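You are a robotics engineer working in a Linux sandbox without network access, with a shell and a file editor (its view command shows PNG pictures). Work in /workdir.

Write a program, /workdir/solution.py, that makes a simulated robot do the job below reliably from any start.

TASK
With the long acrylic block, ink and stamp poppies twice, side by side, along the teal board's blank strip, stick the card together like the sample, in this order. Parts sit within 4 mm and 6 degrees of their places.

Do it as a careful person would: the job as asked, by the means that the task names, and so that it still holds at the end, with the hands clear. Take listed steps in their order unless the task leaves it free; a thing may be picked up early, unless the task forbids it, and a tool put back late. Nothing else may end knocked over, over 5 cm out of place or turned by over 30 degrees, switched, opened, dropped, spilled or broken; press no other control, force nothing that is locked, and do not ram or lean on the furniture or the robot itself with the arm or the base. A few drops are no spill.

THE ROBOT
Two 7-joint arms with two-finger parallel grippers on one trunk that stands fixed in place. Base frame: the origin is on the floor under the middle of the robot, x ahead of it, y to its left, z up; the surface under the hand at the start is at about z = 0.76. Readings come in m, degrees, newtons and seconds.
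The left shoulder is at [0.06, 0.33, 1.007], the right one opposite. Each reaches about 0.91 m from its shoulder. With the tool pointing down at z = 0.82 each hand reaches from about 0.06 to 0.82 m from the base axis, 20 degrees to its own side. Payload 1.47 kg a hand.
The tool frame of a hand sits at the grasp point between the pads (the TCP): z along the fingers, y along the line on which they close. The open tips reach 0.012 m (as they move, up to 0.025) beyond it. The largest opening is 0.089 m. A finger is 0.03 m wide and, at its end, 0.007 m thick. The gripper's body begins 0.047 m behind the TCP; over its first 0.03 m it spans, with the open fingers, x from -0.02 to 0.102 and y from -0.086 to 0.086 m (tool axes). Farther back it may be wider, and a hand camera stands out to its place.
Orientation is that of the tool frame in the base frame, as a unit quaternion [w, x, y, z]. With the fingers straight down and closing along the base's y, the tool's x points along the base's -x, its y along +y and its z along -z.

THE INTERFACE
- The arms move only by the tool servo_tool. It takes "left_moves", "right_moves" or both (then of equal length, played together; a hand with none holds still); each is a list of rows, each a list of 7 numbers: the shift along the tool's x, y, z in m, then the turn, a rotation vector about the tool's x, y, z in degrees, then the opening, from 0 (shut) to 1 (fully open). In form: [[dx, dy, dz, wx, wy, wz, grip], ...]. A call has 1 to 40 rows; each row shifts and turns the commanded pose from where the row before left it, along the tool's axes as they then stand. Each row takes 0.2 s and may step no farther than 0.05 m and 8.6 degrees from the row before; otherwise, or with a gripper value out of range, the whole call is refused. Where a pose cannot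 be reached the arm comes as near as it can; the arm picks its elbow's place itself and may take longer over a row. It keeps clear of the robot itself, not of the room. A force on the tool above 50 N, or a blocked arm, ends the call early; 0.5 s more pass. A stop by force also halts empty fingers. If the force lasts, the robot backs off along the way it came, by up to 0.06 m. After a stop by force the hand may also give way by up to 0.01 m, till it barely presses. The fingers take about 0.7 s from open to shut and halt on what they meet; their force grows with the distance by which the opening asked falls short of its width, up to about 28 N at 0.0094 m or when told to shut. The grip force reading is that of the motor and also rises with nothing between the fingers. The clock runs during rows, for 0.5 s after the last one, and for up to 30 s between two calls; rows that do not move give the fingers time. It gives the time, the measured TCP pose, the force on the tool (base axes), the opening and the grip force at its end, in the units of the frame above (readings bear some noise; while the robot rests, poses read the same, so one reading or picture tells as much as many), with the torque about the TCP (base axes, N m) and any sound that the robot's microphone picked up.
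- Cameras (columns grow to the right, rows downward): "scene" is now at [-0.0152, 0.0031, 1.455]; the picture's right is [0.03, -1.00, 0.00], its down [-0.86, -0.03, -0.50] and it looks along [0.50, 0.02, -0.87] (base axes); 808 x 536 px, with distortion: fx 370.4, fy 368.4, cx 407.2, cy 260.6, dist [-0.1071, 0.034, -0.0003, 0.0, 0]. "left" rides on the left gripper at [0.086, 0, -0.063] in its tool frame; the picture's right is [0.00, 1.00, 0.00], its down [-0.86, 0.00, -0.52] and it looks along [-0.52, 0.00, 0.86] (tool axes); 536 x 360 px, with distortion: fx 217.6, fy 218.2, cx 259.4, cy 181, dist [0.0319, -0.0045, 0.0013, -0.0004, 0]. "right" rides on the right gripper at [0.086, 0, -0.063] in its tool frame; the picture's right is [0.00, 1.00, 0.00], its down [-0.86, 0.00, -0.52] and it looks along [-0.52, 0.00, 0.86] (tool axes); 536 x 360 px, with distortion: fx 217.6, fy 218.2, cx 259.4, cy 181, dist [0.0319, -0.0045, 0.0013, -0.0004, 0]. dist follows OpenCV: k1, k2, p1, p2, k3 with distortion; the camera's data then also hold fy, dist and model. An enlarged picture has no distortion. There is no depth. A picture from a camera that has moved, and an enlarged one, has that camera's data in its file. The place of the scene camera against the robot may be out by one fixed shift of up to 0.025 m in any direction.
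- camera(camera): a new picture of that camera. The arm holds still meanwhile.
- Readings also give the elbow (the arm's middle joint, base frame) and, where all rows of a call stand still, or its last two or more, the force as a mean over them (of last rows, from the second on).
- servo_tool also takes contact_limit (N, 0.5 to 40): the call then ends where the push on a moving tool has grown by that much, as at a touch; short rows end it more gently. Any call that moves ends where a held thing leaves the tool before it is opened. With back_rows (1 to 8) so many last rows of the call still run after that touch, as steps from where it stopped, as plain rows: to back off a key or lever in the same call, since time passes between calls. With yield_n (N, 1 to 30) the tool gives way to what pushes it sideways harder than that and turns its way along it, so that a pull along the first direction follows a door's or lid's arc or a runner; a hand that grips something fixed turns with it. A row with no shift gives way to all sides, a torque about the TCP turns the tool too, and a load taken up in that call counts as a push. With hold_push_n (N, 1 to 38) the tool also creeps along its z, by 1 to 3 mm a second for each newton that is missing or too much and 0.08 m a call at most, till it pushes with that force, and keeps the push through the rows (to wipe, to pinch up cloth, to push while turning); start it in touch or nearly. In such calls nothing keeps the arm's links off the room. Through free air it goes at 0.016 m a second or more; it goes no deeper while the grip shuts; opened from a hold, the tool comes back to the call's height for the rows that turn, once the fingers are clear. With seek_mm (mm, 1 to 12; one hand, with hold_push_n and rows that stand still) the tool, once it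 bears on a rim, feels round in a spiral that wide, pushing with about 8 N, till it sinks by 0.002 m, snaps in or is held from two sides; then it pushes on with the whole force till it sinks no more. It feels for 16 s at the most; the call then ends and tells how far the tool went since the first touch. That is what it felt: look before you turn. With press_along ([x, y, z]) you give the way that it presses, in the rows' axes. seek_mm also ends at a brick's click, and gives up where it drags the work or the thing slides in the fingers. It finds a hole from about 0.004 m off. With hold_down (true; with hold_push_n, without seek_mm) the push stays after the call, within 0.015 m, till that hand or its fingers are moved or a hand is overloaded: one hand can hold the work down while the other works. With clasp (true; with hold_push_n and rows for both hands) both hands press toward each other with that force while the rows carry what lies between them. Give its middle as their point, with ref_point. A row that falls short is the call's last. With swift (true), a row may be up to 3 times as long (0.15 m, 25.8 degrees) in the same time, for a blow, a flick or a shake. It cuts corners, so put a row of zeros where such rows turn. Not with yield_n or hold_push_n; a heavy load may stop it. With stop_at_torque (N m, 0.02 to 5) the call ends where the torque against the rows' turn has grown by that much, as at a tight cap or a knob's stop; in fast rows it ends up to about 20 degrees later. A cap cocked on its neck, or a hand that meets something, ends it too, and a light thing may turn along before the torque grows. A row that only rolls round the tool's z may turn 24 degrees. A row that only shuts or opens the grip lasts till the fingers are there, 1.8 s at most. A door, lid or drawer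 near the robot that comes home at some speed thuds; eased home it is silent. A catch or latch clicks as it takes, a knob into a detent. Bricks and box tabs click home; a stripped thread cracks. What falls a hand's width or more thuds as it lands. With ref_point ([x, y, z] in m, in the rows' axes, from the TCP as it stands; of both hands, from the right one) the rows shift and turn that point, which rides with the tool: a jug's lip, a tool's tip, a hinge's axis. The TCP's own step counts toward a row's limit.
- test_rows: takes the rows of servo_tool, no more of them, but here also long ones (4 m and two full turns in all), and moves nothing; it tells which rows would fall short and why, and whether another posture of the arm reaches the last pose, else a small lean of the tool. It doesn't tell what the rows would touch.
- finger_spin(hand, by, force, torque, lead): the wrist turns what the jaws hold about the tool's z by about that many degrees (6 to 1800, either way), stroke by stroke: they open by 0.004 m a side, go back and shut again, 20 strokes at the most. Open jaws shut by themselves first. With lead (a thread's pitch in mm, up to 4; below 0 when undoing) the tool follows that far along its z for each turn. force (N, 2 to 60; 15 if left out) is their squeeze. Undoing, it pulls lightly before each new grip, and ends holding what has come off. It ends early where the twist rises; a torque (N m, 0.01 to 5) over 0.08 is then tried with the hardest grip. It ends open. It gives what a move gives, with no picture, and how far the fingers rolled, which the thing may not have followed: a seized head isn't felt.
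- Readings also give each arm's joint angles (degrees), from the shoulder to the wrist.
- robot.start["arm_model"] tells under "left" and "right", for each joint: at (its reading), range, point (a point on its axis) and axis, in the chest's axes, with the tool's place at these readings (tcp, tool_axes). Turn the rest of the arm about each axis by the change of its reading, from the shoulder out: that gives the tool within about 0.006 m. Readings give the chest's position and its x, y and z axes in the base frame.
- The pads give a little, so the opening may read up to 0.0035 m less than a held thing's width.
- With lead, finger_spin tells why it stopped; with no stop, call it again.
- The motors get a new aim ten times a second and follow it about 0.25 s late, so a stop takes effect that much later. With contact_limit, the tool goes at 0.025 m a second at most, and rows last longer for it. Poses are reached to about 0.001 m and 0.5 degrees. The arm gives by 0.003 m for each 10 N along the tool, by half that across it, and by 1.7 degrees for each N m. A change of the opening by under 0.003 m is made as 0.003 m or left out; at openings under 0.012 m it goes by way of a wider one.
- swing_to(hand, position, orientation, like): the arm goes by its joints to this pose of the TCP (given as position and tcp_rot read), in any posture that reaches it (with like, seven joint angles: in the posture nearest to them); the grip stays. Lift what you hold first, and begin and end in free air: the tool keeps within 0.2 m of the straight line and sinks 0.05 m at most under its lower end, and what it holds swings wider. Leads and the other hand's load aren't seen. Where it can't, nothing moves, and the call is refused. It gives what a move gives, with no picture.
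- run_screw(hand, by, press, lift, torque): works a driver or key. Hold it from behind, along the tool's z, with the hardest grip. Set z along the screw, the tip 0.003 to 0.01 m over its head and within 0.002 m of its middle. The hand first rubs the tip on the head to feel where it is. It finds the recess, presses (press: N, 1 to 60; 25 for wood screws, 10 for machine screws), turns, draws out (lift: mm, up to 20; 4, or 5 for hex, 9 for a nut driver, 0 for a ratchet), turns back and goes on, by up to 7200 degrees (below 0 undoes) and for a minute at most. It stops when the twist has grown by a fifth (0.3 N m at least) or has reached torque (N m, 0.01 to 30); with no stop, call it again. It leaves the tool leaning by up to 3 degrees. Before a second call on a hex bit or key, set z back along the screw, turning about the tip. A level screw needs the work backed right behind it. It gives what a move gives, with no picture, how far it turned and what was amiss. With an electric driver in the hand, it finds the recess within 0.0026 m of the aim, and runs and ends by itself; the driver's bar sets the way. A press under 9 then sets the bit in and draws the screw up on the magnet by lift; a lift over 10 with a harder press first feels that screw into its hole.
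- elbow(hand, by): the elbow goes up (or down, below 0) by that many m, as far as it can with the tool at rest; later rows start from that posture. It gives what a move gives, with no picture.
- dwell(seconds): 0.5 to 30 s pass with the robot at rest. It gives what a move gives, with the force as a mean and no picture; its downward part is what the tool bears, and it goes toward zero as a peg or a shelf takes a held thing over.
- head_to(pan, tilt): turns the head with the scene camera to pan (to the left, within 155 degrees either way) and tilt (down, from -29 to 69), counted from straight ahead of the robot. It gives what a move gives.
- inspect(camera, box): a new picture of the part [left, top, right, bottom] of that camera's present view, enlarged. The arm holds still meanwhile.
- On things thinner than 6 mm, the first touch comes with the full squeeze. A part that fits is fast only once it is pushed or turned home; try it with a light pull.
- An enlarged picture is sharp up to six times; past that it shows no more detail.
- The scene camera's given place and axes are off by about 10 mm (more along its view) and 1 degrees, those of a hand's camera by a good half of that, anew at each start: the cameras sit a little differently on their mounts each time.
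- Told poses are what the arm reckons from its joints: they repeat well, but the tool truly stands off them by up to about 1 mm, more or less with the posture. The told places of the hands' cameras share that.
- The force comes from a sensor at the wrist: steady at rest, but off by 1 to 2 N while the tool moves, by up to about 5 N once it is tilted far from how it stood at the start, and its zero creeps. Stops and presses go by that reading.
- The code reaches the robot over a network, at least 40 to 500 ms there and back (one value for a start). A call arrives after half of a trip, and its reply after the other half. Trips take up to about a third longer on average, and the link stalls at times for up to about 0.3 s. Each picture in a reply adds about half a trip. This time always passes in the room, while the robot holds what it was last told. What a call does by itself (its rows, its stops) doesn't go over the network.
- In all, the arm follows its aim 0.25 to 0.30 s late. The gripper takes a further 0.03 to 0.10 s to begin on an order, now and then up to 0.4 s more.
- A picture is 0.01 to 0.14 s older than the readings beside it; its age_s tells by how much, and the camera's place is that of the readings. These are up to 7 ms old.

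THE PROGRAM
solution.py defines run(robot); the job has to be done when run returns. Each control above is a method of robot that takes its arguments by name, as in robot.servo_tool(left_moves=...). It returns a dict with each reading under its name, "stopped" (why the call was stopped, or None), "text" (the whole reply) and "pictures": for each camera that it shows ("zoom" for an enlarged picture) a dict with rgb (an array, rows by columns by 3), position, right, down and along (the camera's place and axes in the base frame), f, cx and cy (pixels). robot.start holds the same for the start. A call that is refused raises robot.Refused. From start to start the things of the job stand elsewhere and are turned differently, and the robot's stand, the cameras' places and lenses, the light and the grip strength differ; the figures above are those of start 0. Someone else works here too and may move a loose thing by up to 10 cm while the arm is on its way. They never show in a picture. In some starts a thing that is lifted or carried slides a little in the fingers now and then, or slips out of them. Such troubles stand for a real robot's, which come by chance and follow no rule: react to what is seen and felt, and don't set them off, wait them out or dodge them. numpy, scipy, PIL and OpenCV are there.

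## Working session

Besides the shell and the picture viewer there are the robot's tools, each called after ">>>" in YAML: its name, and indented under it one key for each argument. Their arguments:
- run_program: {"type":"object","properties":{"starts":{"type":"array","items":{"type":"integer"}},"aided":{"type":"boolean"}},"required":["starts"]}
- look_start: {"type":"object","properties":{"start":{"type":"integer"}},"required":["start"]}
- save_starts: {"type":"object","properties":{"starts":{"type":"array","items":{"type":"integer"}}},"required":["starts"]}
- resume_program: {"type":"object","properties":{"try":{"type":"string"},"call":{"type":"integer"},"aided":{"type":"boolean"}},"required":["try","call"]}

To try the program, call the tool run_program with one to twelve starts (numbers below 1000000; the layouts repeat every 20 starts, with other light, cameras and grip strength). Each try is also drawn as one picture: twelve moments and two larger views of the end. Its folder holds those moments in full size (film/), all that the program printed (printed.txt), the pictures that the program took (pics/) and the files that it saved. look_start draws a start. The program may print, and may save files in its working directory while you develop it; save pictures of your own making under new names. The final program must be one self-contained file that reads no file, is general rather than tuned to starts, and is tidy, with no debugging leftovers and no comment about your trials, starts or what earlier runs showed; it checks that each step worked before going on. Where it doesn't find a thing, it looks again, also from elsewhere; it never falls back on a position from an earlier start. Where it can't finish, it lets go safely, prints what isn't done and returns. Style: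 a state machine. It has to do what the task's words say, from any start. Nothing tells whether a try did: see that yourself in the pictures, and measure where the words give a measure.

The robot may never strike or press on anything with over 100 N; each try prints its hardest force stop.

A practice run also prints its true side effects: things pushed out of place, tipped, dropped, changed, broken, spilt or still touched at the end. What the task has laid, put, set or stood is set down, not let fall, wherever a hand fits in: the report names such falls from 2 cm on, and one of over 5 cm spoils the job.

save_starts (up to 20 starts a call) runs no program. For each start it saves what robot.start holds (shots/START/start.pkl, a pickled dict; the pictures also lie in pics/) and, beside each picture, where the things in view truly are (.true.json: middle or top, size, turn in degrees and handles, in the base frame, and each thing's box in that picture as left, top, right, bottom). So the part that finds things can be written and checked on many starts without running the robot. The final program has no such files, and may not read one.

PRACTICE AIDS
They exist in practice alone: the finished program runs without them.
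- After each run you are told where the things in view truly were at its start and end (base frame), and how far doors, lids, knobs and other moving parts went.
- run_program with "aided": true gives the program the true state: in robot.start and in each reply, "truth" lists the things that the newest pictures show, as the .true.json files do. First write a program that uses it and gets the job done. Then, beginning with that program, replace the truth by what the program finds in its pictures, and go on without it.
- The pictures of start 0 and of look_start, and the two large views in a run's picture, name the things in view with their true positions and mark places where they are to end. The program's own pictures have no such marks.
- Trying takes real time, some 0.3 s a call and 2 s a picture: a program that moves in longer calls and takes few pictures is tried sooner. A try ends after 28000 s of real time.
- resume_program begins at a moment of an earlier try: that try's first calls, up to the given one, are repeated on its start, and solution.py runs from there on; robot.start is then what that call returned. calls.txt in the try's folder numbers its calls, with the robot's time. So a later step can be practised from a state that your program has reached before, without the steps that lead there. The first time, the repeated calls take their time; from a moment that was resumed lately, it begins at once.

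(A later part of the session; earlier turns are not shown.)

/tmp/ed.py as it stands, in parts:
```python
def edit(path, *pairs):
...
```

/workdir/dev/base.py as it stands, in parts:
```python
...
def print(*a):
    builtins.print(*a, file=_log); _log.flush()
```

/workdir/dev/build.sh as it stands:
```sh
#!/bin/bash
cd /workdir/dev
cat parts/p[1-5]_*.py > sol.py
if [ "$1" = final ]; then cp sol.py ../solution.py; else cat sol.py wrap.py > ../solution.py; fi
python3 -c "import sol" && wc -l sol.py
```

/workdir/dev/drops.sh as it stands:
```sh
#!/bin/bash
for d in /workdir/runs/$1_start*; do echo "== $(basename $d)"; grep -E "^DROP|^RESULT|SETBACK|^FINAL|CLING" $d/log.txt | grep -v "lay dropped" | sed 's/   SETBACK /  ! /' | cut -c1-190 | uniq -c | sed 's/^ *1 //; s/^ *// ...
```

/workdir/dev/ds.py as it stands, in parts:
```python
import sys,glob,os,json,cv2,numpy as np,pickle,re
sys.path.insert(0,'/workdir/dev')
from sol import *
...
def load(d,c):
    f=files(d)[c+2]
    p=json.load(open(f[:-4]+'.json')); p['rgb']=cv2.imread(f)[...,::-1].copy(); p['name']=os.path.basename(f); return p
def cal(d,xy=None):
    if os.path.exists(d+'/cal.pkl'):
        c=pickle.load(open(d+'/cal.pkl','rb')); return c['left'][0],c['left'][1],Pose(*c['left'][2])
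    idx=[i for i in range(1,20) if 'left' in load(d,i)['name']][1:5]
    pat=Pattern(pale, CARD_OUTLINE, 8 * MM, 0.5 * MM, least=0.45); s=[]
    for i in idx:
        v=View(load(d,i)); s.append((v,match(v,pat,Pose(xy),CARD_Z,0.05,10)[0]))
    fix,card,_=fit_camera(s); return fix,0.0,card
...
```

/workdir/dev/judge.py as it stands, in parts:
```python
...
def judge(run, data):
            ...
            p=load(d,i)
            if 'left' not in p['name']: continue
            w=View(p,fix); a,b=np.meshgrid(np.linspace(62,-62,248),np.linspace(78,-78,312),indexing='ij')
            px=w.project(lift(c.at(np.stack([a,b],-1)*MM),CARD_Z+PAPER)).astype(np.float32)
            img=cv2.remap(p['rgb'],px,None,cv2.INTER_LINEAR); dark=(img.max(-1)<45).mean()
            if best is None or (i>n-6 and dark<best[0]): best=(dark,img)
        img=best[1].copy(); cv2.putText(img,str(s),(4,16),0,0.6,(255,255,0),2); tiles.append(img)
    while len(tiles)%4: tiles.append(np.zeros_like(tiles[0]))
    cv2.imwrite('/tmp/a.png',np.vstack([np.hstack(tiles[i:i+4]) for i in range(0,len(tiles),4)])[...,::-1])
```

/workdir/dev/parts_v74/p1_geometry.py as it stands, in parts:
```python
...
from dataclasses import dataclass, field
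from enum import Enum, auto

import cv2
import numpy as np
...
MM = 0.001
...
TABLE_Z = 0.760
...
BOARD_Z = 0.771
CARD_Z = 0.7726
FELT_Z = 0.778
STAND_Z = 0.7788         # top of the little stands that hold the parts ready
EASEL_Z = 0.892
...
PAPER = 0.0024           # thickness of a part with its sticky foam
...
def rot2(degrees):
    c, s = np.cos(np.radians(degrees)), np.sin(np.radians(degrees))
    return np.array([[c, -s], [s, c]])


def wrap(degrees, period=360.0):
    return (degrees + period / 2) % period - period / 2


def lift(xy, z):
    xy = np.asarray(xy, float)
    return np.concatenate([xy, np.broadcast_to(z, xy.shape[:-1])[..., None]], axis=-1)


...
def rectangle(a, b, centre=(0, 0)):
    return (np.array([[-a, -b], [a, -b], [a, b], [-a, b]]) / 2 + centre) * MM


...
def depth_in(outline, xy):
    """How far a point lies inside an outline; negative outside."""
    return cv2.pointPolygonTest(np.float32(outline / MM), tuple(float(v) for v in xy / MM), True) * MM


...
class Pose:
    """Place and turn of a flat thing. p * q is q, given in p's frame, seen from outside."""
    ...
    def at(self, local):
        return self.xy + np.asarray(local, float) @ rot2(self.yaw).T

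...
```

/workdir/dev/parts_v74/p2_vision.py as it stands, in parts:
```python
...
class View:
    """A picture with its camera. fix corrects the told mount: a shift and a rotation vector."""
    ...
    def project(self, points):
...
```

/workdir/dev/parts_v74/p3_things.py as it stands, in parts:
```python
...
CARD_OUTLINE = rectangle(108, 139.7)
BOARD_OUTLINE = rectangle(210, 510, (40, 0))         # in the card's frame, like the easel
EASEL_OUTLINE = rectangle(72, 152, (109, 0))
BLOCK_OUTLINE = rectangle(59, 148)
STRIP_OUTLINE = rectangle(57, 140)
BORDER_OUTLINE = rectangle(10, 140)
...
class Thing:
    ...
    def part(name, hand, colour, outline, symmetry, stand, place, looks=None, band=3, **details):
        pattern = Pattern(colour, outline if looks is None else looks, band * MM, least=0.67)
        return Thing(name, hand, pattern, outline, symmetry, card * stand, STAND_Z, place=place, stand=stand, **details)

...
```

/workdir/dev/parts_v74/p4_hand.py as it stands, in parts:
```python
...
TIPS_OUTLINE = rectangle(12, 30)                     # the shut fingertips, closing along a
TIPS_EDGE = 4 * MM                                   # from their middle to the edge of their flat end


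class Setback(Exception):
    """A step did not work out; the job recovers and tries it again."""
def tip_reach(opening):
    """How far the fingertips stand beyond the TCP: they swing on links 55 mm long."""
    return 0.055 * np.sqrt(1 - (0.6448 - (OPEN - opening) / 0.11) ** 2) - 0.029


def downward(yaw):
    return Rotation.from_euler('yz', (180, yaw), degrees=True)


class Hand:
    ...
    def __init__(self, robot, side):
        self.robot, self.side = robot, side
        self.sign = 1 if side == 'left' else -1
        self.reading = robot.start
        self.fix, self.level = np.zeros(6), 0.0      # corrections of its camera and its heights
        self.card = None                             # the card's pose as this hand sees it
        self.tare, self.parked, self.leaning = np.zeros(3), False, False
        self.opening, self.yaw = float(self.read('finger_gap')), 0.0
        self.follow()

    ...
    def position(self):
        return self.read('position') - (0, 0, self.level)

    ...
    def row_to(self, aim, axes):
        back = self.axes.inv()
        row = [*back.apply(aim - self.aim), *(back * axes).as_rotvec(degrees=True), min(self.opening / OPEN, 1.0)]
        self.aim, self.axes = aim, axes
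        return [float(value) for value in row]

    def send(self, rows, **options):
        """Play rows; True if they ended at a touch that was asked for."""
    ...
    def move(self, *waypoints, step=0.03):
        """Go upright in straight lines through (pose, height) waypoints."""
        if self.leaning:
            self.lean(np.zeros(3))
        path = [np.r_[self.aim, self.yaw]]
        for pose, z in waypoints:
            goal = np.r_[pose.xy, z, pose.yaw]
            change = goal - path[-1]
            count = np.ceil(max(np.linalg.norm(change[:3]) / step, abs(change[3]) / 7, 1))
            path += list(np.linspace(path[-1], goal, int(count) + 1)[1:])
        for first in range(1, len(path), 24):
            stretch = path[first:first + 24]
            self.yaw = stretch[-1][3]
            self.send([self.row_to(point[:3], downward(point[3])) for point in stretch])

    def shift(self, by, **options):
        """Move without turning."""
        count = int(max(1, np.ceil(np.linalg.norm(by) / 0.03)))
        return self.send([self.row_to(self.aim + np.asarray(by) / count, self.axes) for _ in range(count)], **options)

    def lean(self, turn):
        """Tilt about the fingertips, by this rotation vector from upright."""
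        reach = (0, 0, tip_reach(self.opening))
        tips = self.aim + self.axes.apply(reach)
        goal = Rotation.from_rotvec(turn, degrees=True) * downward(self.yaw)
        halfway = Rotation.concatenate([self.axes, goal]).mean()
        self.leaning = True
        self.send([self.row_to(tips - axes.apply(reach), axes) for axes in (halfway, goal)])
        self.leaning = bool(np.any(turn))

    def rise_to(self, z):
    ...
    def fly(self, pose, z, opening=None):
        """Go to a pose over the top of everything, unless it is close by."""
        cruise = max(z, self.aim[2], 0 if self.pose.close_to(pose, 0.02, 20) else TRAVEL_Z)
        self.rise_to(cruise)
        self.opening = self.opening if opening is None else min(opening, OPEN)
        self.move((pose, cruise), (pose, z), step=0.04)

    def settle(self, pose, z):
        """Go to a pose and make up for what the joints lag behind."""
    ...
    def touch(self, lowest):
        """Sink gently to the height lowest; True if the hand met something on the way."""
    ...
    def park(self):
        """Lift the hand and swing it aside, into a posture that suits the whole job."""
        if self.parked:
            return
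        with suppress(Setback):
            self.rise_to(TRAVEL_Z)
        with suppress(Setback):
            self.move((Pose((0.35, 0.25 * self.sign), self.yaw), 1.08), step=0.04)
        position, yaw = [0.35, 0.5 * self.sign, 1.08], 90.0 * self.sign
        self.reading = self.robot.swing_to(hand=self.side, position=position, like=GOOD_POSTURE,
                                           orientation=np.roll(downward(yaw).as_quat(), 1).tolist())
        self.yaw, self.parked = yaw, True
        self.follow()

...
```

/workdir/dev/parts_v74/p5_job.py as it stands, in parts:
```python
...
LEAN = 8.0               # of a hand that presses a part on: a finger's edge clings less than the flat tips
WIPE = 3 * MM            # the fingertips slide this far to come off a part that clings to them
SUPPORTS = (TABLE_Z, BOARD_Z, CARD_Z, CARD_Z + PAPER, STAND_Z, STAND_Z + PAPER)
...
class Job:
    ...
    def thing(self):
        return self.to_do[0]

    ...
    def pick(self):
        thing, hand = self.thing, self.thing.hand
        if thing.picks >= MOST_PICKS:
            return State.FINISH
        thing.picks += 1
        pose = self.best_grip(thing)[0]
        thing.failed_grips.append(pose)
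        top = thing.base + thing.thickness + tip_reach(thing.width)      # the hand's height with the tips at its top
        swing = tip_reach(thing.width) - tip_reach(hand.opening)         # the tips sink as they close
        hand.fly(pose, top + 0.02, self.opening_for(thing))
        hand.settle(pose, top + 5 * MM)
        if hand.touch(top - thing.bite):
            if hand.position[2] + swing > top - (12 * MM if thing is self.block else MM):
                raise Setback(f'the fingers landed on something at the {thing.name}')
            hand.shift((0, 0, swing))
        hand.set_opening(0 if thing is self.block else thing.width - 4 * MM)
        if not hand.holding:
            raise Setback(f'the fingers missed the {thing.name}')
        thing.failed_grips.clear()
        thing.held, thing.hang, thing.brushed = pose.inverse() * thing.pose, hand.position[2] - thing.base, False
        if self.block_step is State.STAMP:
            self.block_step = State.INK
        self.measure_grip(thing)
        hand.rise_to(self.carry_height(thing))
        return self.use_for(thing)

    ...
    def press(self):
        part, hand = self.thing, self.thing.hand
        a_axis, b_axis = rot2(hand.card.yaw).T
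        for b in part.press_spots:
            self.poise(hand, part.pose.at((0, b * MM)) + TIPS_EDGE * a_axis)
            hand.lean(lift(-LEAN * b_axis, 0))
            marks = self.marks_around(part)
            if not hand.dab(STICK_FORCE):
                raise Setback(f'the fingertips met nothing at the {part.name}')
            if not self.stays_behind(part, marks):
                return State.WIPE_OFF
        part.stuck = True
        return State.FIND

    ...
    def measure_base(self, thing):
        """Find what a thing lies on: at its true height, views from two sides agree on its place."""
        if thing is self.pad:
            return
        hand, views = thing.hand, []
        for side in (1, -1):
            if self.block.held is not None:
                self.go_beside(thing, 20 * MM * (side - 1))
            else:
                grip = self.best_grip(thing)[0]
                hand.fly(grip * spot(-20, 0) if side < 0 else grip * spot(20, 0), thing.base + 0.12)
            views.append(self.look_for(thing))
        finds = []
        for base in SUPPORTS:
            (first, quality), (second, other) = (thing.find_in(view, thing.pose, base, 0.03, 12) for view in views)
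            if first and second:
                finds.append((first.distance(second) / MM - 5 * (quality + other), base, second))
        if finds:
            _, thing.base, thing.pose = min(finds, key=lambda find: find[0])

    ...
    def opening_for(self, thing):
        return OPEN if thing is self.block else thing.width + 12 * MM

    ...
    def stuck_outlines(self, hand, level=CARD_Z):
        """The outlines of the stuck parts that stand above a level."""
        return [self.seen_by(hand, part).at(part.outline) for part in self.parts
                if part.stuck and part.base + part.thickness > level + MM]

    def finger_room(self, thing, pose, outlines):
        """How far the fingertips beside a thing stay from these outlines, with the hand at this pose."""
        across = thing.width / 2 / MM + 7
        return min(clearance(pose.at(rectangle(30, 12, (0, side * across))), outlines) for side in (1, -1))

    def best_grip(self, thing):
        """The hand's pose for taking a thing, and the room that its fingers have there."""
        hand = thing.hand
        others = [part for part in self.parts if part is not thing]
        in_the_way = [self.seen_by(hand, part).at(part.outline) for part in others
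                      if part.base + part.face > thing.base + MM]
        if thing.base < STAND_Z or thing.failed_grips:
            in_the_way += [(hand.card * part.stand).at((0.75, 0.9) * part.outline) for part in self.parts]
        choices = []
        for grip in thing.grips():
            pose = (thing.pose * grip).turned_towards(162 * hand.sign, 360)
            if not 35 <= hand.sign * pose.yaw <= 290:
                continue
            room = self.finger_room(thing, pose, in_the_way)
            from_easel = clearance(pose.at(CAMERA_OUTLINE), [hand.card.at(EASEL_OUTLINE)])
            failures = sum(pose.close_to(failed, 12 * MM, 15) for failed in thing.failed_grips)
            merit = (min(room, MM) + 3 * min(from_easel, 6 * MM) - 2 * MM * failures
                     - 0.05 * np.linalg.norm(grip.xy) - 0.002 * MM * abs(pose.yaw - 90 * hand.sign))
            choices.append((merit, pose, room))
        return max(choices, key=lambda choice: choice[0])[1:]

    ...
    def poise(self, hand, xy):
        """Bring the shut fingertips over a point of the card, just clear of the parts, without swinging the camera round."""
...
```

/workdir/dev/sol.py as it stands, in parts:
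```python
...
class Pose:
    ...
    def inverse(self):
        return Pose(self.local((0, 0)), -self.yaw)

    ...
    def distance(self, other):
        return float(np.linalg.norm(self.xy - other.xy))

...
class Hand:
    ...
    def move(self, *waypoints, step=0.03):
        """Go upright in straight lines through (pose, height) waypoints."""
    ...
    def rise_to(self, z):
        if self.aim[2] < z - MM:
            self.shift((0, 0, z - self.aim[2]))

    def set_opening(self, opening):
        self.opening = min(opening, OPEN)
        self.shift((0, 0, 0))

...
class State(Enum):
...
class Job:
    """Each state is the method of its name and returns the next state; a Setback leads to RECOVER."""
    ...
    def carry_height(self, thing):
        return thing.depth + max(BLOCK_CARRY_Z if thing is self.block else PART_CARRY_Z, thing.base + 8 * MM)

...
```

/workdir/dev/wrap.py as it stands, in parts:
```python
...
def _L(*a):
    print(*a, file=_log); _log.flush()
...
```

```bash
cd /workdir; cat > /tmp/br.py <<'EOF'
import sys; sys.path.insert(0,'/workdir/dev')
from ds import *
d='/workdir/runs/074_start54'
fix,lev,c=cal(d,(.345,.11))
idx=[i for i in range(1,20) if 'left' in load(d,i)['name']][1:5]
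tiles=[]
for i in idx[:2]:
    p=load(d,i); w=View(p,fix)
    a,b=np.meshgrid(np.arange(75,-75,-0.25),np.arange(95,-95,-0.25),indexing='ij')
    px=w.project(lift(c.at(np.stack([a,b],-1)*MM),0.775)).astype(np.float32)
    img=np.clip(cv2.remap(p['rgb'],px,None,cv2.INTER_CUBIC).astype(float)*1.5,0,255).astype(np.uint8)
    for k in range(-90,91,10):
        cv2.line(img,(int((95-k)*4),0),(int((95-k)*4),8),(255,255,0)); cv2.putText(img,str(k),(int((95-k)*4)-10,20),0,0.35,(255,255,0))
        if abs(k)<75: cv2.line(img,(0,int((75-k)*4)),(8,int((75-k)*4)),(255,255,0)); cv2.putText(img,str(k),(10,int((75-k)*4)+4),0,0.35,(255,255,0))
    tiles.append(img)
cv2.imwrite('/tmp/a.png',np.hstack(tiles)[...,::-1])
EOF
python3 /tmp/br.py
```

```text
(no output)
```

View /tmp/a.png

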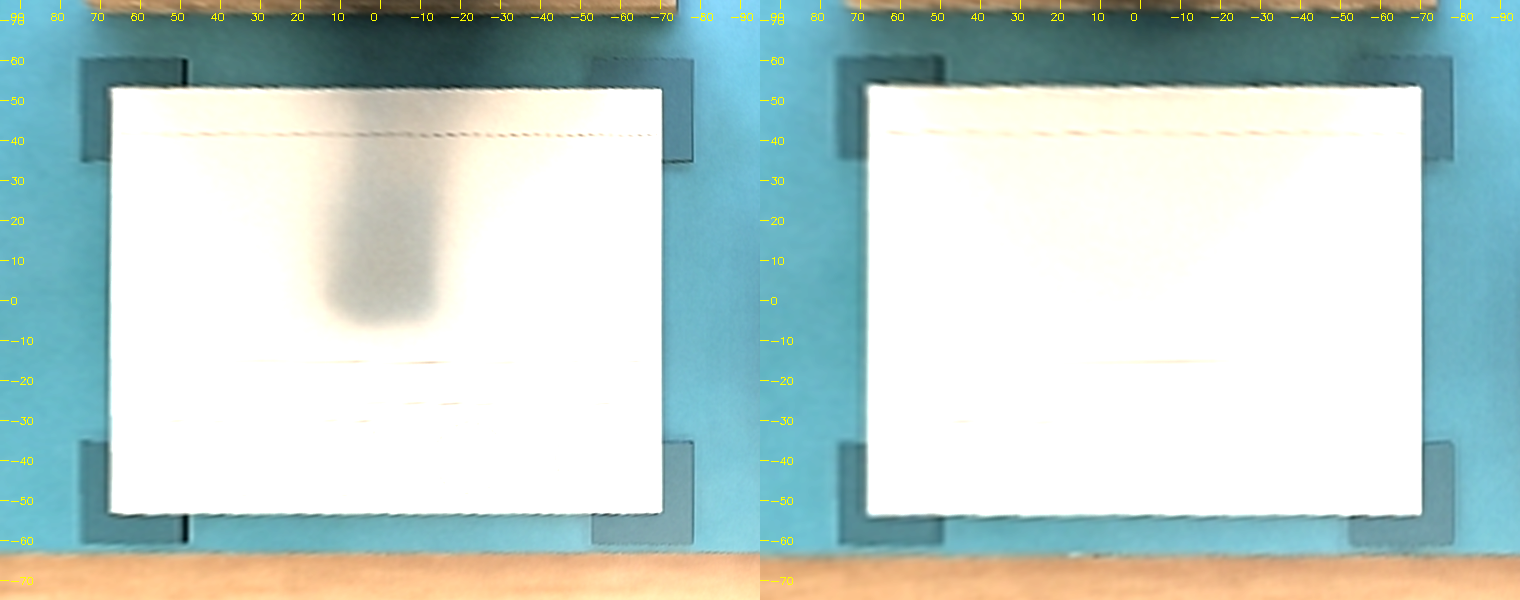

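```bash
cd /workdir/dev/parts; PYTHONPATH=.. python3 - <<'EOF'
from ed import edit
edit('p3_things.py',
("BLOCK_OUTLINE = rectangle(59, 148)\n",
"""BRACKET_OUTLINES = [rectangle(*size, np.multiply(middle, corner)) for corner in product((1, -1), repeat=2)
                    for size, middle in (((26, 7), (48, 73.5)), ((7, 26), (57.5, 63.5)))]
BLOCK_OUTLINE = rectangle(59, 148)
"""))
edit('p1_geometry.py',
("from enum import Enum, auto\n","from enum import Enum, auto\nfrom itertools import product\n"),
("FELT_Z = 0.778\n","BRACKET_Z = 0.775        # the corners that hold the card on the board\nFELT_Z = 0.778\n"))
edit('p4_hand.py',
("""TIPS_EDGE = 4 * MM                                   # from their middle to the edge of their flat end
""","""TIPS_EDGE = 4 * MM                                   # from their middle to the edge of their flat end ...
TIPS_CORNER = 13 * MM                                # ... and to its corners
UPRIGHT = (0, 0)
"""),
("""def downward(yaw):
    return Rotation.from_euler('yz', (180, yaw), degrees=True)
""","""def downward(yaw, lean=UPRIGHT):
    \"\"\"The tool's axes at this turn, leaning by so much about the two axes of the hand's flat frame.\"\"\"
    return Rotation.from_euler('yxz', (180 + lean[1], lean[0], yaw), degrees=True)
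"""),
("self.tare, self.parked, self.leaning = np.zeros(3), False, False","self.tare, self.parked, self.leaning = np.zeros(3), False, UPRIGHT"),
('''        """Go upright in straight lines through (pose, height) waypoints."""
        if self.leaning:
            self.lean(np.zeros(3))
''','''        """Go in straight lines through (pose, height) waypoints; upright, unless a load was gripped leaning."""
        if self.leaning != UPRIGHT and not self.holding:
            self.lean(UPRIGHT)
'''),
("self.row_to(point[:3], downward(point[3]))","self.row_to(point[:3], downward(point[3], self.leaning))"),
('''    def lean(self, turn):
        """Tilt about the fingertips, by this rotation vector from upright."""
''','''    def lean(self, angles):
        """Tilt about the fingertips, to these angles from upright."""
'''),
("""        goal = Rotation.from_rotvec(turn, degrees=True) * downward(self.yaw)
""","""        goal = downward(self.yaw, angles)
"""),
("""        self.leaning = True
        self.send([self.row_to(tips - axes.apply(reach), axes) for axes in (halfway, goal)])
        self.leaning = bool(np.any(turn))
""","""        self.leaning = self.leaning if angles == UPRIGHT else angles
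        self.send([self.row_to(tips - axes.apply(reach), axes) for axes in (halfway, goal)])
        self.leaning = angles
"""),
("self.yaw, self.parked = yaw, True","self.yaw, self.parked, self.leaning = yaw, True, UPRIGHT"),
)
edit('p5_job.py',
("""WIPE = 3 * MM ""","""PINCH_LEAN = 12.0        # of a hand that takes a part off a flat top: the fingers' corners reach under its edge ...
PINCH_SINK = 1.8 * MM    # ... and are kept down by aiming so much deeper
WIPE = 3 * MM """),
("""        thing.failed_grips.append(pose)
        top = thing.base + thing.thickness + tip_reach(thing.width)      # the hand's height with the tips at its top
        swing = tip_reach(thing.width) - tip_reach(hand.opening)         # the tips sink as they close
        hand.fly(pose, top + 0.02, self.opening_for(thing))
        hand.settle(pose, top + 5 * MM)
        if hand.touch(top - thing.bite):
            if hand.position[2] + swing > top - (12 * MM if thing is self.block else MM):
                raise Setback(f'the fingers landed on something at the {thing.name}')
            hand.shift((0, 0, swing))
""","""        thing.failed_grips.append(pose)
        pinch = thing.thickness == PAPER and (thing.base < STAND_Z or len(thing.failed_grips) > 1)
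        top = thing.base + thing.thickness + tip_reach(thing.width)      # the hand's height with the tips at its top
        hand.fly(pose, top + 0.02, self.opening_for(thing))
        if pinch:
            top += 2 * MM
            hand.settle(pose * Pose((-0.8 * TIPS_CORNER, 0)), top + 6 * MM)
            hand.lean((0, PINCH_LEAN))
            pose = hand.pose
        else:
            hand.settle(pose, top + 5 * MM)
        if hand.touch(top - thing.bite):
            swing = tip_reach(thing.width) - tip_reach(hand.opening)     # the tips sink as they close
            if hand.position[2] + swing > top - (12 * MM if thing is self.block else -MM):
                raise Setback(f'the fingers landed on something at the {thing.name}')
            hand.shift((0, 0, swing - pinch * PINCH_SINK))
"""),
("""        a_axis, b_axis = rot2(hand.card.yaw).T
        for b in part.press_spots:
            self.poise(hand, part.pose.at((0, b * MM)) + TIPS_EDGE * a_axis)
            hand.lean(lift(-LEAN * b_axis, 0))
""","""        for b in part.press_spots:
            self.poise(hand, part.pose.at((0, b * MM)) + rot2(hand.card.yaw) @ (TIPS_EDGE, 0))
            hand.lean((-LEAN * np.sign(wrap(hand.yaw - hand.card.yaw)), 0))
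"""),
("""        for base in SUPPORTS:
""","""        for base in (base for base in SUPPORTS if base > self.floor_under(thing) - MM):
"""),
("""    def finger_room(self""","""    def floor_under(self, thing):
        \"\"\"The highest level that is sure to lie under a thing's middle.\"\"\"
        card = thing.hand.card
        levels = [(card.at(BOARD_OUTLINE), BOARD_Z), (card.at(CARD_OUTLINE), CARD_Z)]
        levels += [(outline, CARD_Z + PAPER) for outline in self.stuck_outlines(thing.hand) if not thing.stuck]
        return max((z for outline, z in levels if depth_in(outline, thing.pose.xy) > 4 * MM), default=TABLE_Z)

    def finger_room(self"""),
("""        choices = []
""","""        if thing.base < BRACKET_Z - MM or thing.failed_grips:
            in_the_way += [hand.card.at(outline) for outline in BRACKET_OUTLINES]
        choices = []
"""),
)
EOF
cd ..; ./build.sh; python3 - <<'EOF'
import sys; sys.path.insert(0,'/workdir/dev')
from sol import *
for cy in (0,3):
  for yaw in (90+cy,270+cy,-90+cy,-270+cy):
    b=rot2(cy)[:,1]
    old=Rotation.from_rotvec(lift(-8*b,0),degrees=True)*downward(yaw)
    new=downward(yaw,(-8*np.sign(wrap(yaw-cy)),0))
    old2=Rotation.from_rotvec(lift(12*rot2(yaw)@(0,1),0),degrees=True)*downward(yaw)
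    print(yaw,(old*new.inv()).magnitude().round(5),(old2*downward(yaw,(0,12)).inv()).magnitude().round(5))
EOF
```

```text
1393 sol.pyTraceback (most recent call last):
  File "<stdin>", line 9, in <module>
AttributeError: 'float' object has no attribute 'round'
```

```bash
cd /workdir/dev; python3 - <<'EOF'
import sys; sys.path.insert(0,'/workdir/dev')
from sol import *
for cy in (0,3):
  for yaw in (90+cy,270+cy,-90+cy,-270+cy):
    b=rot2(cy)[:,1]
    old=Rotation.from_rotvec(lift(-8*b,0),degrees=True)*downward(yaw)
    new=downward(yaw,(-8*np.sign(wrap(yaw-cy)),0))
    old2=Rotation.from_rotvec(lift(12*rot2(yaw)@(0,1),0),degrees=True)*downward(yaw)
    print(yaw,round((old*new.inv()).magnitude(),5),round((old2*downward(yaw,(0,12)).inv()).magnitude(),5))
EOF
cat > droptest2.py <<'EOF'

# ======== drop test (whole job)
_cal = Job.calibrate
def _c(j):
    r = _cal(j); j.rng = np.random.default_rng(SEED + int(j.right.card.xy[0] * 1e6)); j.dropped = set(); return r
Job.calibrate = _c
_carry = Job.carry
def _k(j, thing, pose):
    if thing.name in j.dropped or thing is j.block or not DROP(thing): return _carry(j, thing, pose)
    j.dropped.add(thing.name); hand, z = thing.hand, j.carry_height(thing); hand.rise_to(z)
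    way = [hand.pose]; move = hand.move
    hand.move = lambda *w, **k: way.extend(p for p, _ in w); _carry(j, thing, pose); del hand.move
    s = np.r_[0, np.cumsum([a.distance(b) for a, b in zip(way, way[1:])])]; u = j.rng.uniform(0.0, 1.0) * s[-1]
    at = Pose([np.interp(u, s, [p.xy[k] for p in way]) for k in (0, 1)], np.interp(u, s, [p.yaw for p in way]))
    hand.move(*[(p, z) for p, t in zip(way, s) if t < u], (at, z)); o = hand.opening
    hand.set_opening(thing.width + 6 * MM); hand.shift((0, 0, 0.012)); hand.set_opening(o)
    _L(f'DROP {thing.name} at {hand.card.inverse() * at * thing.held}')
    raise Setback('dropped')
Job.carry = _k
_fin = Job.finish
def _finish(j):
    if j.to_do:
        t = j.thing; _L(f'RESULT {t.name} FAILED picks {t.picks} nudges {t.nudges} at {t.hand.card.inverse() * t.pose} base {t.base*1000:.1f}'); t.held = None
        j.to_do = [p for p in j.to_do[1:] if p.beneath is not t]; j.setbacks = 0; t.hand.rise_to(0.86)
        if j.to_do: return State.FIND
    return _fin(j)
Job.finish = _finish
_next = Job.next
def _n(j):
    t = j.thing
    if t.place: _L(f'RESULT {t.name} ok picks {t.picks} nudges {t.nudges} err {(t.hand.card * t.place).inverse() * t.pose}')
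    return _next(j)
Job.next = _n
EOF
./build.sh; (echo 'SEED = 1; DROP = lambda t: True'; cat droptest2.py) >> ../solution.py
```

```text
90 0.0 0.0
270 0.0 0.0
-90 0.0 0.0
-270 0.0 0.0
93 0.0 0.0
273 0.0 0.0
-87 0.0 0.0
-267 0.0 0.0
1393 sol.py
```

>>> run_program:
  starts: [3,5,7,11]
  aided: true

```text
start 3: the program ran to its end; ended at 1521 s after 1044 calls; force stops 0; side effects: none; picture: runs/075_start3/film.png
truly, at the start (base frame, m): long acrylic block middle [0.694, -0.15, 0.772], turned -21.0 degrees; blank strip middle [0.437, -0.012, 0.78], turned -90.0 degrees; red dotted border middle [0.515, -0.012, 0.78], turned -90.0 degrees; red dotted border middle [0.557, -0.012, 0.78], turned -90.0 degrees; green banner middle [0.553, 0.32, 0.78], turned -90.0 degrees; red paper poppy middle [0.493, 0.358, 0.78], turned -90.0 degrees; orange paper poppy middle [0.493, 0.286, 0.78], turned -90.0 degrees; black poppy centre middle [0.429, 0.358, 0.781], turned -90.0 degrees; black poppy centre middle [0.429, 0.286, 0.781], turned -90.0 degrees; sample card easel middle [0.554, 0.16, 0.831], turned -90.0 degrees; cream card base middle [0.445, 0.16, 0.772], turned -90.0 degrees; black ink pad middle [0.511, -0.225, 0.769], turned -3.0 degrees; teal layout board middle [0.485, 0.16, 0.769], turned -90.0 degrees; dragonfly cling stamp middle [0.796, 0.348, 0.767], turned -79.0 degrees; poppy stamp case lid middle [0.849, 0.4, 0.777], turned to -0.0 degrees (shut 0.0, open 184.0); poppy stamp case middle [0.848, 0.403, 0.77], turned -79.0 degrees
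truly, at the end (base frame, m): long acrylic block middle [0.695, -0.151, 0.772], turned -21.0 degrees; blank strip middle [0.457, 0.162, 0.774], turned -91.0 degrees; red dotted border middle [0.501, 0.01, 0.772], turned -94.0 degrees; red dotted border middle [0.493, 0.158, 0.774], turned -91.0 degrees; green banner middle [0.417, 0.192, 0.774], turned -92.0 degrees; red paper poppy middle [0.427, 0.178, 0.776], turned 113.0 degrees; orange paper poppy middle [0.403, 0.108, 0.775], turned -91.0 degrees; black poppy centre middle [0.428, 0.357, 0.781], turned -90.0 degrees; black poppy centre middle [0.403, 0.108, 0.778], turned -12.0 degrees; stamp cleaner spray trigger middle [0.648, -0.52, 0.94], turned to -0.0 degrees (shut 0.0, open 20.0); stamp cleaner spray middle [0.675, -0.535, 0.872], turned -30.0 degrees; black ink pad middle [0.511, -0.227, 0.769], turned -3.0 degrees
truly, parts that move: poppy stamp case lid turns from 0 (shut) to 184 (open) degrees: -0 at the start, -0 to -0 on the way, -0 at the end; stamp cleaner spray trigger turns from 0 (shut) to 20 (open) degrees: -0 at the start, -0 to -0 on the way, -0 at the end
lay: dropped
pick: the fingers missed the strip
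lay: dropped
pick: the fingers landed on something at the lower border
pick: the fingers landed on something at the lower border
pick: the fingers landed on something at the lower border
pick: the fingers landed on something at the lower border
pick: the fingers landed on something at the lower border
pick: the fingers missed the lower border
pick: the fingers landed on something at the lower border
lay: dropped
lay: dropped
pick: the fingers landed on something at the orange poppy
lay: dropped
recover: the red poppy is nowhere in sight
recover: the red poppy is nowhere in sight
recover: the red poppy is nowhere in sight
recover: the red poppy is nowhere in sight
recover: the red poppy is nowhere in sight
recover: the red poppy is nowhere in sight
recover: the red poppy is nowhere in sight
recover: the red poppy is nowhere in sight
lay: dropped
lay: dropped
Not done: the lower border is not stuck on; the red poppy is not stuck on; the red poppy's centre is not stuck on; the banner is stuck off its place.

start 5: the program ran to its end; ended at 1850 s after 1477 calls; force stops 0; side effects: none; picture: runs/075_start5/film.png
truly, at the start (base frame, m): long acrylic block middle [0.677, -0.235, 0.772], turned 105.0 degrees; blank strip middle [0.437, -0.062, 0.78], turned -90.0 degrees; red dotted border middle [0.515, -0.062, 0.78], turned -90.0 degrees; red dotted border middle [0.557, -0.062, 0.78], turned -90.0 degrees; green banner middle [0.553, 0.27, 0.78], turned -90.0 degrees; red paper poppy middle [0.493, 0.308, 0.78], turned -90.0 degrees; orange paper poppy middle [0.493, 0.236, 0.78], turned -90.0 degrees; black poppy centre middle [0.429, 0.308, 0.781], turned -90.0 degrees; black poppy centre middle [0.429, 0.236, 0.781], turned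 -90.0 degrees; sample card easel middle [0.554, 0.11, 0.831], turned -90.0 degrees; cream card base middle [0.445, 0.11, 0.772], turned -90.0 degrees; teal layout board middle [0.485, 0.11, 0.769], turned -90.0 degrees; black ink pad middle [0.525, -0.235, 0.769], turned -10.0 degrees; poppy field cling stamp middle [0.677, -0.235, 0.762], turned -75.0 degrees
truly, at the end (base frame, m): long acrylic block middle [0.678, -0.234, 0.772], turned 106.0 degrees; blank strip middle [0.459, 0.11, 0.774], turned -91.0 degrees; red dotted border middle [0.424, 0.11, 0.774], turned -90.0 degrees; red dotted border middle [0.495, 0.11, 0.774], turned -90.0 degrees; green banner middle [0.405, 0.142, 0.774], turned -91.0 degrees; red paper poppy middle [0.405, 0.089, 0.774], turned -91.0 degrees; orange paper poppy middle [0.405, 0.057, 0.774], turned -88.0 degrees; black poppy centre middle [0.476, 0.196, 0.777], turned -100.0 degrees; black poppy centre middle [0.406, 0.057, 0.777], turned -91.0 degrees; stamp cleaner spray trigger middle [0.648, -0.57, 0.94], turned to -0.0 degrees (shut 0.0, open 20.0); stamp cleaner spray middle [0.675, -0.585, 0.872], turned -30.0 degrees; black ink pad middle [0.526, -0.234, 0.769], turned -9.0 degrees
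truly, parts that move: stamp cleaner spray trigger turns from 0 (shut) to 20 (open) degrees: -0 at the start, -0 to -0 on the way, -0 at the end; poppy stamp case lid turns from 0 (shut) to 184 (open) degrees: -0 at the start, -0 to -0 on the way, -0 at the end
lay: dropped
lay: dropped
lay: dropped
lay: dropped
lay: dropped
lay: dropped
pick: the fingers missed the banner
lay: dropped
lay: dropped
lay: stopped in row 3 (left hand): the held thing left the tool; the commanded pose is now the measured one
find: the red poppy's centre is not seen clearly
find: the red poppy's centre is not seen clearly
find: the red poppy's centre is not seen clearly
find: the red poppy's centre is not seen clearly
find: the red poppy's centre is not seen clearly
find: the red poppy's centre is not seen clearly
find: the red poppy's centre is not seen clearly
Not done: the red poppy's centre is not stuck on.

start 7: the program ran to its end; ended at 1141 s after 958 calls; force stops 0; side effects: pc centre is still touched; picture: runs/075_start7/film.png
truly, at the start (base frame, m): long acrylic block middle [0.592, -0.325, 0.772], turned 92.0 degrees; blank strip middle [0.337, -0.112, 0.78], turned -90.0 degrees; red dotted border middle [0.415, -0.112, 0.78], turned -90.0 degrees; red dotted border middle [0.457, -0.112, 0.78], turned -90.0 degrees; green banner middle [0.453, 0.22, 0.78], turned -90.0 degrees; red paper poppy middle [0.393, 0.258, 0.78], turned -90.0 degrees; orange paper poppy middle [0.393, 0.186, 0.78], turned -90.0 degrees; black poppy centre middle [0.329, 0.258, 0.781], turned -90.0 degrees; black poppy centre middle [0.329, 0.186, 0.781], turned -90.0 degrees; sample card easel middle [0.454, 0.06, 0.831], turned -90.0 degrees; teal layout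 board middle [0.385, 0.06, 0.769], turned -90.0 degrees; cream card base middle [0.345, 0.06, 0.772], turned -90.0 degrees; grid paper middle [0.686, 0.098, 0.763], its own corners [[0.547, 0.314, 0.763], [0.546, -0.118, 0.763], [0.825, -0.119, 0.763], [0.826, 0.313, 0.763]], 100% lying open; folded white card base middle [0.704, 0.122, 0.764], its own corners [[0.653, 0.192, 0.765], [0.653, 0.052, 0.765], [0.653, 0.052, 0.764], [0.653, 0.192, 0.764]], 52% lying open; poppy stamp case lid middle [0.749, 0.3, 0.777], turned to -0.0 degrees (shut 0.0, open 184.0); black ink pad middle [0.408, -0.281, 0.769], turned -5.0 degrees
truly, at the end (base frame, m): long acrylic block middle [0.592, -0.325, 0.772], turned 92.0 degrees; blank strip middle [0.356, 0.06, 0.774], turned -90.0 degrees; red dotted border middle [0.32, 0.06, 0.774], turned -90.0 degrees; red dotted border middle [0.391, 0.06, 0.774], turned -89.0 degrees; green banner middle [0.301, 0.091, 0.774], turned -89.0 degrees; red paper poppy middle [0.301, 0.038, 0.774], turned -90.0 degrees; orange paper poppy middle [0.301, 0.007, 0.774], turned -92.0 degrees; black poppy centre middle [0.368, 0.501, 1.049], turned -125.0 degrees; black poppy centre middle [0.3, 0.007, 0.777], turned -91.0 degrees; stamp cleaner spray trigger middle [0.548, -0.62, 0.94], turned to -0.0 degrees (shut 0.0, open 20.0); stamp cleaner spray middle [0.575, -0.635, 0.872], turned -30.0 degrees; black ink pad middle [0.409, -0.28, 0.769], turned -2.0 degrees; stamp scrub pad middle [0.595, -0.5, 0.767], turned -93.0 degrees; plate of the stamping platform middle [0.626, 0.62, 0.775], turned to -0.2 degrees (shut 0.0, open 108.0); butterfly cling stamp middle [0.63, 0.62, 0.77], turned 90.0 degrees; poppy field cling stamp middle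 [0.592, -0.325, 0.762], turned -88.0 degrees
truly, parts that move: poppy stamp case lid turns from 0 (shut) to 184 (open) degrees: -0 at the start, -0 to -0 on the way, -0 at the end; plate of the stamping platform turns from 0 (shut) to 108 (open) degrees: -0.2 at the start, -0.2 to -0.2 on the way, -0.2 at the end; stamp cleaner spray trigger turns from 0 (shut) to 20 (open) degrees: -0 at the start, -0 to -0 on the way, -0 at the end
lay: dropped
lay: dropped
lay: dropped
lay: dropped
lay: dropped
lay: dropped
lay: stopped in row 7 (left hand): the held thing left the tool; the commanded pose is now the measured one
lay: dropped
lay: dropped
lay: stopped in row 2 (left hand): the held thing left the tool; the commanded pose is now the measured one
find: the red poppy's centre is nowhere in sight
recover: the red poppy's centre is nowhere in sight
recover: the red poppy's centre is nowhere in sight
recover: the red poppy's centre is nowhere in sight
recover: the red poppy's centre is nowhere in sight
recover: the red poppy's centre is nowhere in sight
recover: the red poppy's centre is nowhere in sight
Not done: the red poppy's centre is not stuck on.

start 11: the program ran to its end; ended at 1115 s after 920 calls; force stops 0; side effects: none; picture: runs/075_start11/film.png
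truly, at the start (base frame, m): long acrylic block middle [0.545, -0.174, 0.772], turned 84.0 degrees; blank strip middle [0.287, -0.012, 0.78], turned -90.0 degrees; red dotted border middle [0.365, -0.012, 0.78], turned -90.0 degrees; red dotted border middle [0.407, -0.012, 0.78], turned -90.0 degrees; green banner middle [0.403, 0.32, 0.78], turned -90.0 degrees; red paper poppy middle [0.343, 0.358, 0.78], turned -90.0 degrees; orange paper poppy middle [0.343, 0.286, 0.78], turned -90.0 degrees; black poppy centre middle [0.279, 0.358, 0.781], turned -90.0 degrees; black poppy centre middle [0.279, 0.286, 0.781], turned -90.0 degrees; sample card easel middle [0.404, 0.16, 0.831], turned -90.0 degrees; dragonfly cling stamp middle [0.641, 0.353, 0.767], turned -79.0 degrees; poppy stamp case lid middle [0.694, 0.405, 0.777], turned to -0.0 degrees (shut 0.0, open 184.0); poppy stamp case middle [0.693, 0.408, 0.77], turned -79.0 degrees; poppy field cling stamp middle [0.545, -0.174, 0.762], turned -96.0 degrees; teal layout board middle [0.335, 0.16, 0.769], turned -90.0 degrees; folded white card base middle [0.649, 0.227, 0.764], its own corners [[0.598, 0.298, 0.765], [0.597, 0.158, 0.765], [0.597, 0.158, 0.764], [0.598, 0.298, 0.764]], 52% lying open
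truly, at the end (base frame, m): long acrylic block middle [0.545, -0.175, 0.772], turned 84.0 degrees; blank strip middle [0.309, 0.16, 0.774], turned -91.0 degrees; red dotted border middle [0.353, -0.012, 0.772], turned -91.0 degrees; red dotted border middle [0.346, 0.158, 0.774], turned -91.0 degrees; green banner middle [0.256, 0.192, 0.774], turned -90.0 degrees; red paper poppy middle [0.254, 0.138, 0.774], turned -89.0 degrees; orange paper poppy middle [0.256, 0.107, 0.774], turned -90.0 degrees; black poppy centre middle [0.256, 0.137, 0.777], turned -90.0 degrees; black poppy centre middle [0.256, 0.108, 0.777], turned -89.0 degrees; stamp cleaner spray trigger middle [0.498, -0.52, 0.94], turned to -0.0 degrees (shut 0.0, open 20.0); stamp cleaner spray middle [0.525, -0.535, 0.872], turned -30.0 degrees; stamp scrub pad middle [0.545, -0.4, 0.767], turned -93.0 degrees; black ink pad middle [0.342, -0.233, 0.769], turned 0.0 degrees; sample card easel middle [0.404, 0.16, 0.831], turned -90.0 degrees; plate of the stamping platform middle [0.576, 0.72, 0.775], turned to -0.2 degrees (shut 0.0, open 108.0); butterfly cling stamp middle [0.58, 0.72, 0.77], turned 90.0 degrees
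truly, parts that move: poppy stamp case lid turns from 0 (shut) to 184 (open) degrees: -0 at the start, -0 to -0 on the way, -0 at the end; stamp cleaner spray trigger turns from 0 (shut) to 20 (open) degrees: -0 at the start, -0 to -0 on the way, -0 at the end; plate of the stamping platform turns from 0 (shut) to 108 (open) degrees: -0.2 at the start, -0.2 to -0.2 on the way, -0.2 at the end
lay: dropped
pick: the fingers landed on something at the strip
pick: the fingers missed the strip
lay: dropped
pick: the fingers landed on something at the lower border
pick: the fingers landed on something at the lower border
pick: the fingers landed on something at the lower border
pick: the fingers landed on something at the lower border
pick: the fingers landed on something at the lower border
pick: the fingers landed on something at the lower border
pick: the fingers landed on something at the lower border
lay: dropped
lay: dropped
lay: dropped
lay: dropped
lay: dropped
lay: dropped
Not done: the lower border is not stuck on.
```

```bash
cd /workdir; dev/drops.sh 075 | cut -c1-150
```

```text
== 075_start11
DROP strip at (18.4,-144.6,-0.1)
! pick the fingers landed on something at the strip
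! pick the fingers missed the strip
RESULT strip ok picks 4 nudges 0 err (0.2,1.2,-0.9)
DROP lower border at (58.1,-171.2,-0.9)
7   ! pick the fingers landed on something at the lower border
RESULT lower border FAILED picks 8 nudges 0 at (59.0,-171.8,-1.1) base 771.0
DROP upper border at (18.8,-4.7,-0.0)
RESULT upper border ok picks 2 nudges 0 err (2.2,-0.8,-0.8)
DROP orange poppy at (-7.7,-52.0,0.0)
RESULT orange poppy ok picks 2 nudges 0 err (-0.2,0.2,-0.7)
DROP red poppy at (18.2,196.7,-0.9)
RESULT red poppy ok picks 2 nudges 0 err (-1.2,-0.4,-0.1)
DROP banner at (19.0,152.9,0.4)
RESULT banner ok picks 2 nudges 0 err (0.4,1.3,-0.1)
DROP orange poppy's centre at (18.4,19.7,-0.1)
RESULT orange poppy's centre ok picks 2 nudges 0 err (0.7,1.0,0.4)
DROP red poppy's centre at (-3.8,198.4,-0.0)
RESULT red poppy's centre ok picks 2 nudges 0 err (0.7,-1.4,0.1)
FINAL card [0.295, 0.159, 0.772] -90.0 | blastr 1,1,-1,z2 | redbor 10,-171,-1,z0 | redbor 3,-1,-1,z2 | greban 1,1,0,z2 | redpop -1,0,1,z2 | orapop 1,-
== 075_start3
DROP strip at (18.0,-115.9,0.1)
! pick the fingers missed the strip
RESULT strip ok picks 3 nudges 0 err (0.3,2.2,-1.1)
DROP lower border at (17.9,-96.9,-0.0)
5   ! pick the fingers landed on something at the lower border
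! pick the fingers missed the lower border
! pick the fingers landed on something at the lower border
RESULT lower border FAILED picks 8 nudges 0 at (55.7,-150.2,-3.7) base 771.0
DROP upper border at (17.6,-61.7,-0.2)
RESULT upper border ok picks 2 nudges 2 err (2.2,-0.5,-0.4)
DROP orange poppy at (18.0,116.8,-0.4)
! pick the fingers landed on something at the orange poppy
RESULT orange poppy ok picks 3 nudges 0 err (0.3,1.1,-2.3)
DROP red poppy at (-5.8,-21.0,0.0)
8   ! recover the red poppy is nowhere in sight
RESULT red poppy FAILED picks 1 nudges 0 at (-5.2,-20.7,0.3) base 778.8
DROP banner at (-26.2,32.0,0.0)
RESULT banner ok picks 1 nudges 1 err (13.8,0.8,-1.4)
DROP orange poppy's centre at (17.3,8.4,0.0)
RESULT orange poppy's centre ok picks 2 nudges 0 err (0.5,1.1,0.3)
FINAL card [0.443, 0.159, 0.772] -90.0 | blastr 1,3,-1,z2 | redbor 10,-149,-4,z0 | redbor 2,-1,-1,z2 | greban 14,1,-2,z2 | redpop 24,40,203,z4 | orapo
== 075_start5
DROP strip at (19.0,-78.4,-0.2)
RESULT strip ok picks 2 nudges 0 err (-0.1,0.3,-0.5)
DROP lower border at (40.9,-171.1,0.0)
RESULT lower border ok picks 2 nudges 0 err (-0.9,-0.0,0.1)
DROP upper border at (18.4,-130.5,0.0)
RESULT upper border ok picks 2 nudges 1 err (1.9,0.3,0.2)
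DROP orange poppy at (19.4,93.9,-0.4)
RESULT orange poppy ok picks 2 nudges 0 err (-1.3,-0.4,1.4)
DROP red poppy at (19.7,191.6,-0.9)
RESULT red poppy ok picks 2 nudges 0 err (-0.3,-0.2,-0.0)
DROP banner at (18.7,81.9,0.2)
! pick the fingers missed the banner
RESULT banner ok picks 3 nudges 0 err (-0.8,0.3,-0.3)
DROP orange poppy's centre at (18.8,19.9,-0.0)
RESULT orange poppy's centre ok picks 2 nudges 0 err (0.4,-0.8,-0.0)
DROP red poppy's centre at (19.2,91.7,-0.0)
! lay stopped in row 3 (left hand): the held thing left the tool; the commanded pose is now the measured one
7   ! find the red poppy's centre is not seen clearly
RESULT red poppy's centre FAILED picks 2 nudges 0 at (-58.4,-39.1,0.1) base 778.8
FINAL card [0.446, 0.11, 0.772] -90.0 | blastr -0,0,-1,z2 | redbor -2,0,0,z2 | redbor 1,0,0,z2 | greban -1,-0,-1,z2 | redpop -1,-0,-1,z2 | orapop -1,-
== 075_start7
DROP strip at (16.7,-35.1,0.0)
RESULT strip ok picks 2 nudges 0 err (0.2,0.8,-0.1)
DROP lower border at (17.0,-124.5,0.3)
RESULT lower border ok picks 2 nudges 0 err (-1.3,0.4,-0.1)
DROP upper border at (17.0,-87.8,-0.0)
RESULT upper border ok picks 2 nudges 0 err (2.0,0.1,0.3)
DROP orange poppy at (43.6,126.3,-0.5)
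RESULT orange poppy ok picks 2 nudges 0 err (-1.9,-0.2,-2.6)
DROP red poppy at (24.7,198.6,-0.1)
RESULT red poppy ok picks 2 nudges 0 err (-1.0,0.2,-0.9)
DROP banner at (66.3,159.5,0.5)
! lay stopped in row 7 (left hand): the held thing left the tool; the commanded pose is now the measured one
RESULT banner ok picks 3 nudges 0 err (0.1,-0.2,0.0)
DROP orange poppy's centre at (17.6,0.9,0.1)
RESULT orange poppy's centre ok picks 2 nudges 0 err (-2.0,-0.1,-0.1)
DROP red poppy's centre at (17.3,137.5,-0.1)
! lay stopped in row 2 (left hand): the held thing left the tool; the commanded pose is now the measured one
! find the red poppy's centre is nowhere in sight
6   ! recover the red poppy's centre is nowhere in sight
RESULT red poppy's centre FAILED picks 2 nudges 1 at (-44.2,-19.1,-0.1) base 778.8
FINAL card [0.342, 0.06, 0.772] -89.0 | blastr 0,-0,-1,z2 | redbor -1,0,-1,z2 | redbor 1,-1,0,z2 | greban -0,-0,0,z2 | redpop -1,-0,-1,z2 | orapop -2,
```

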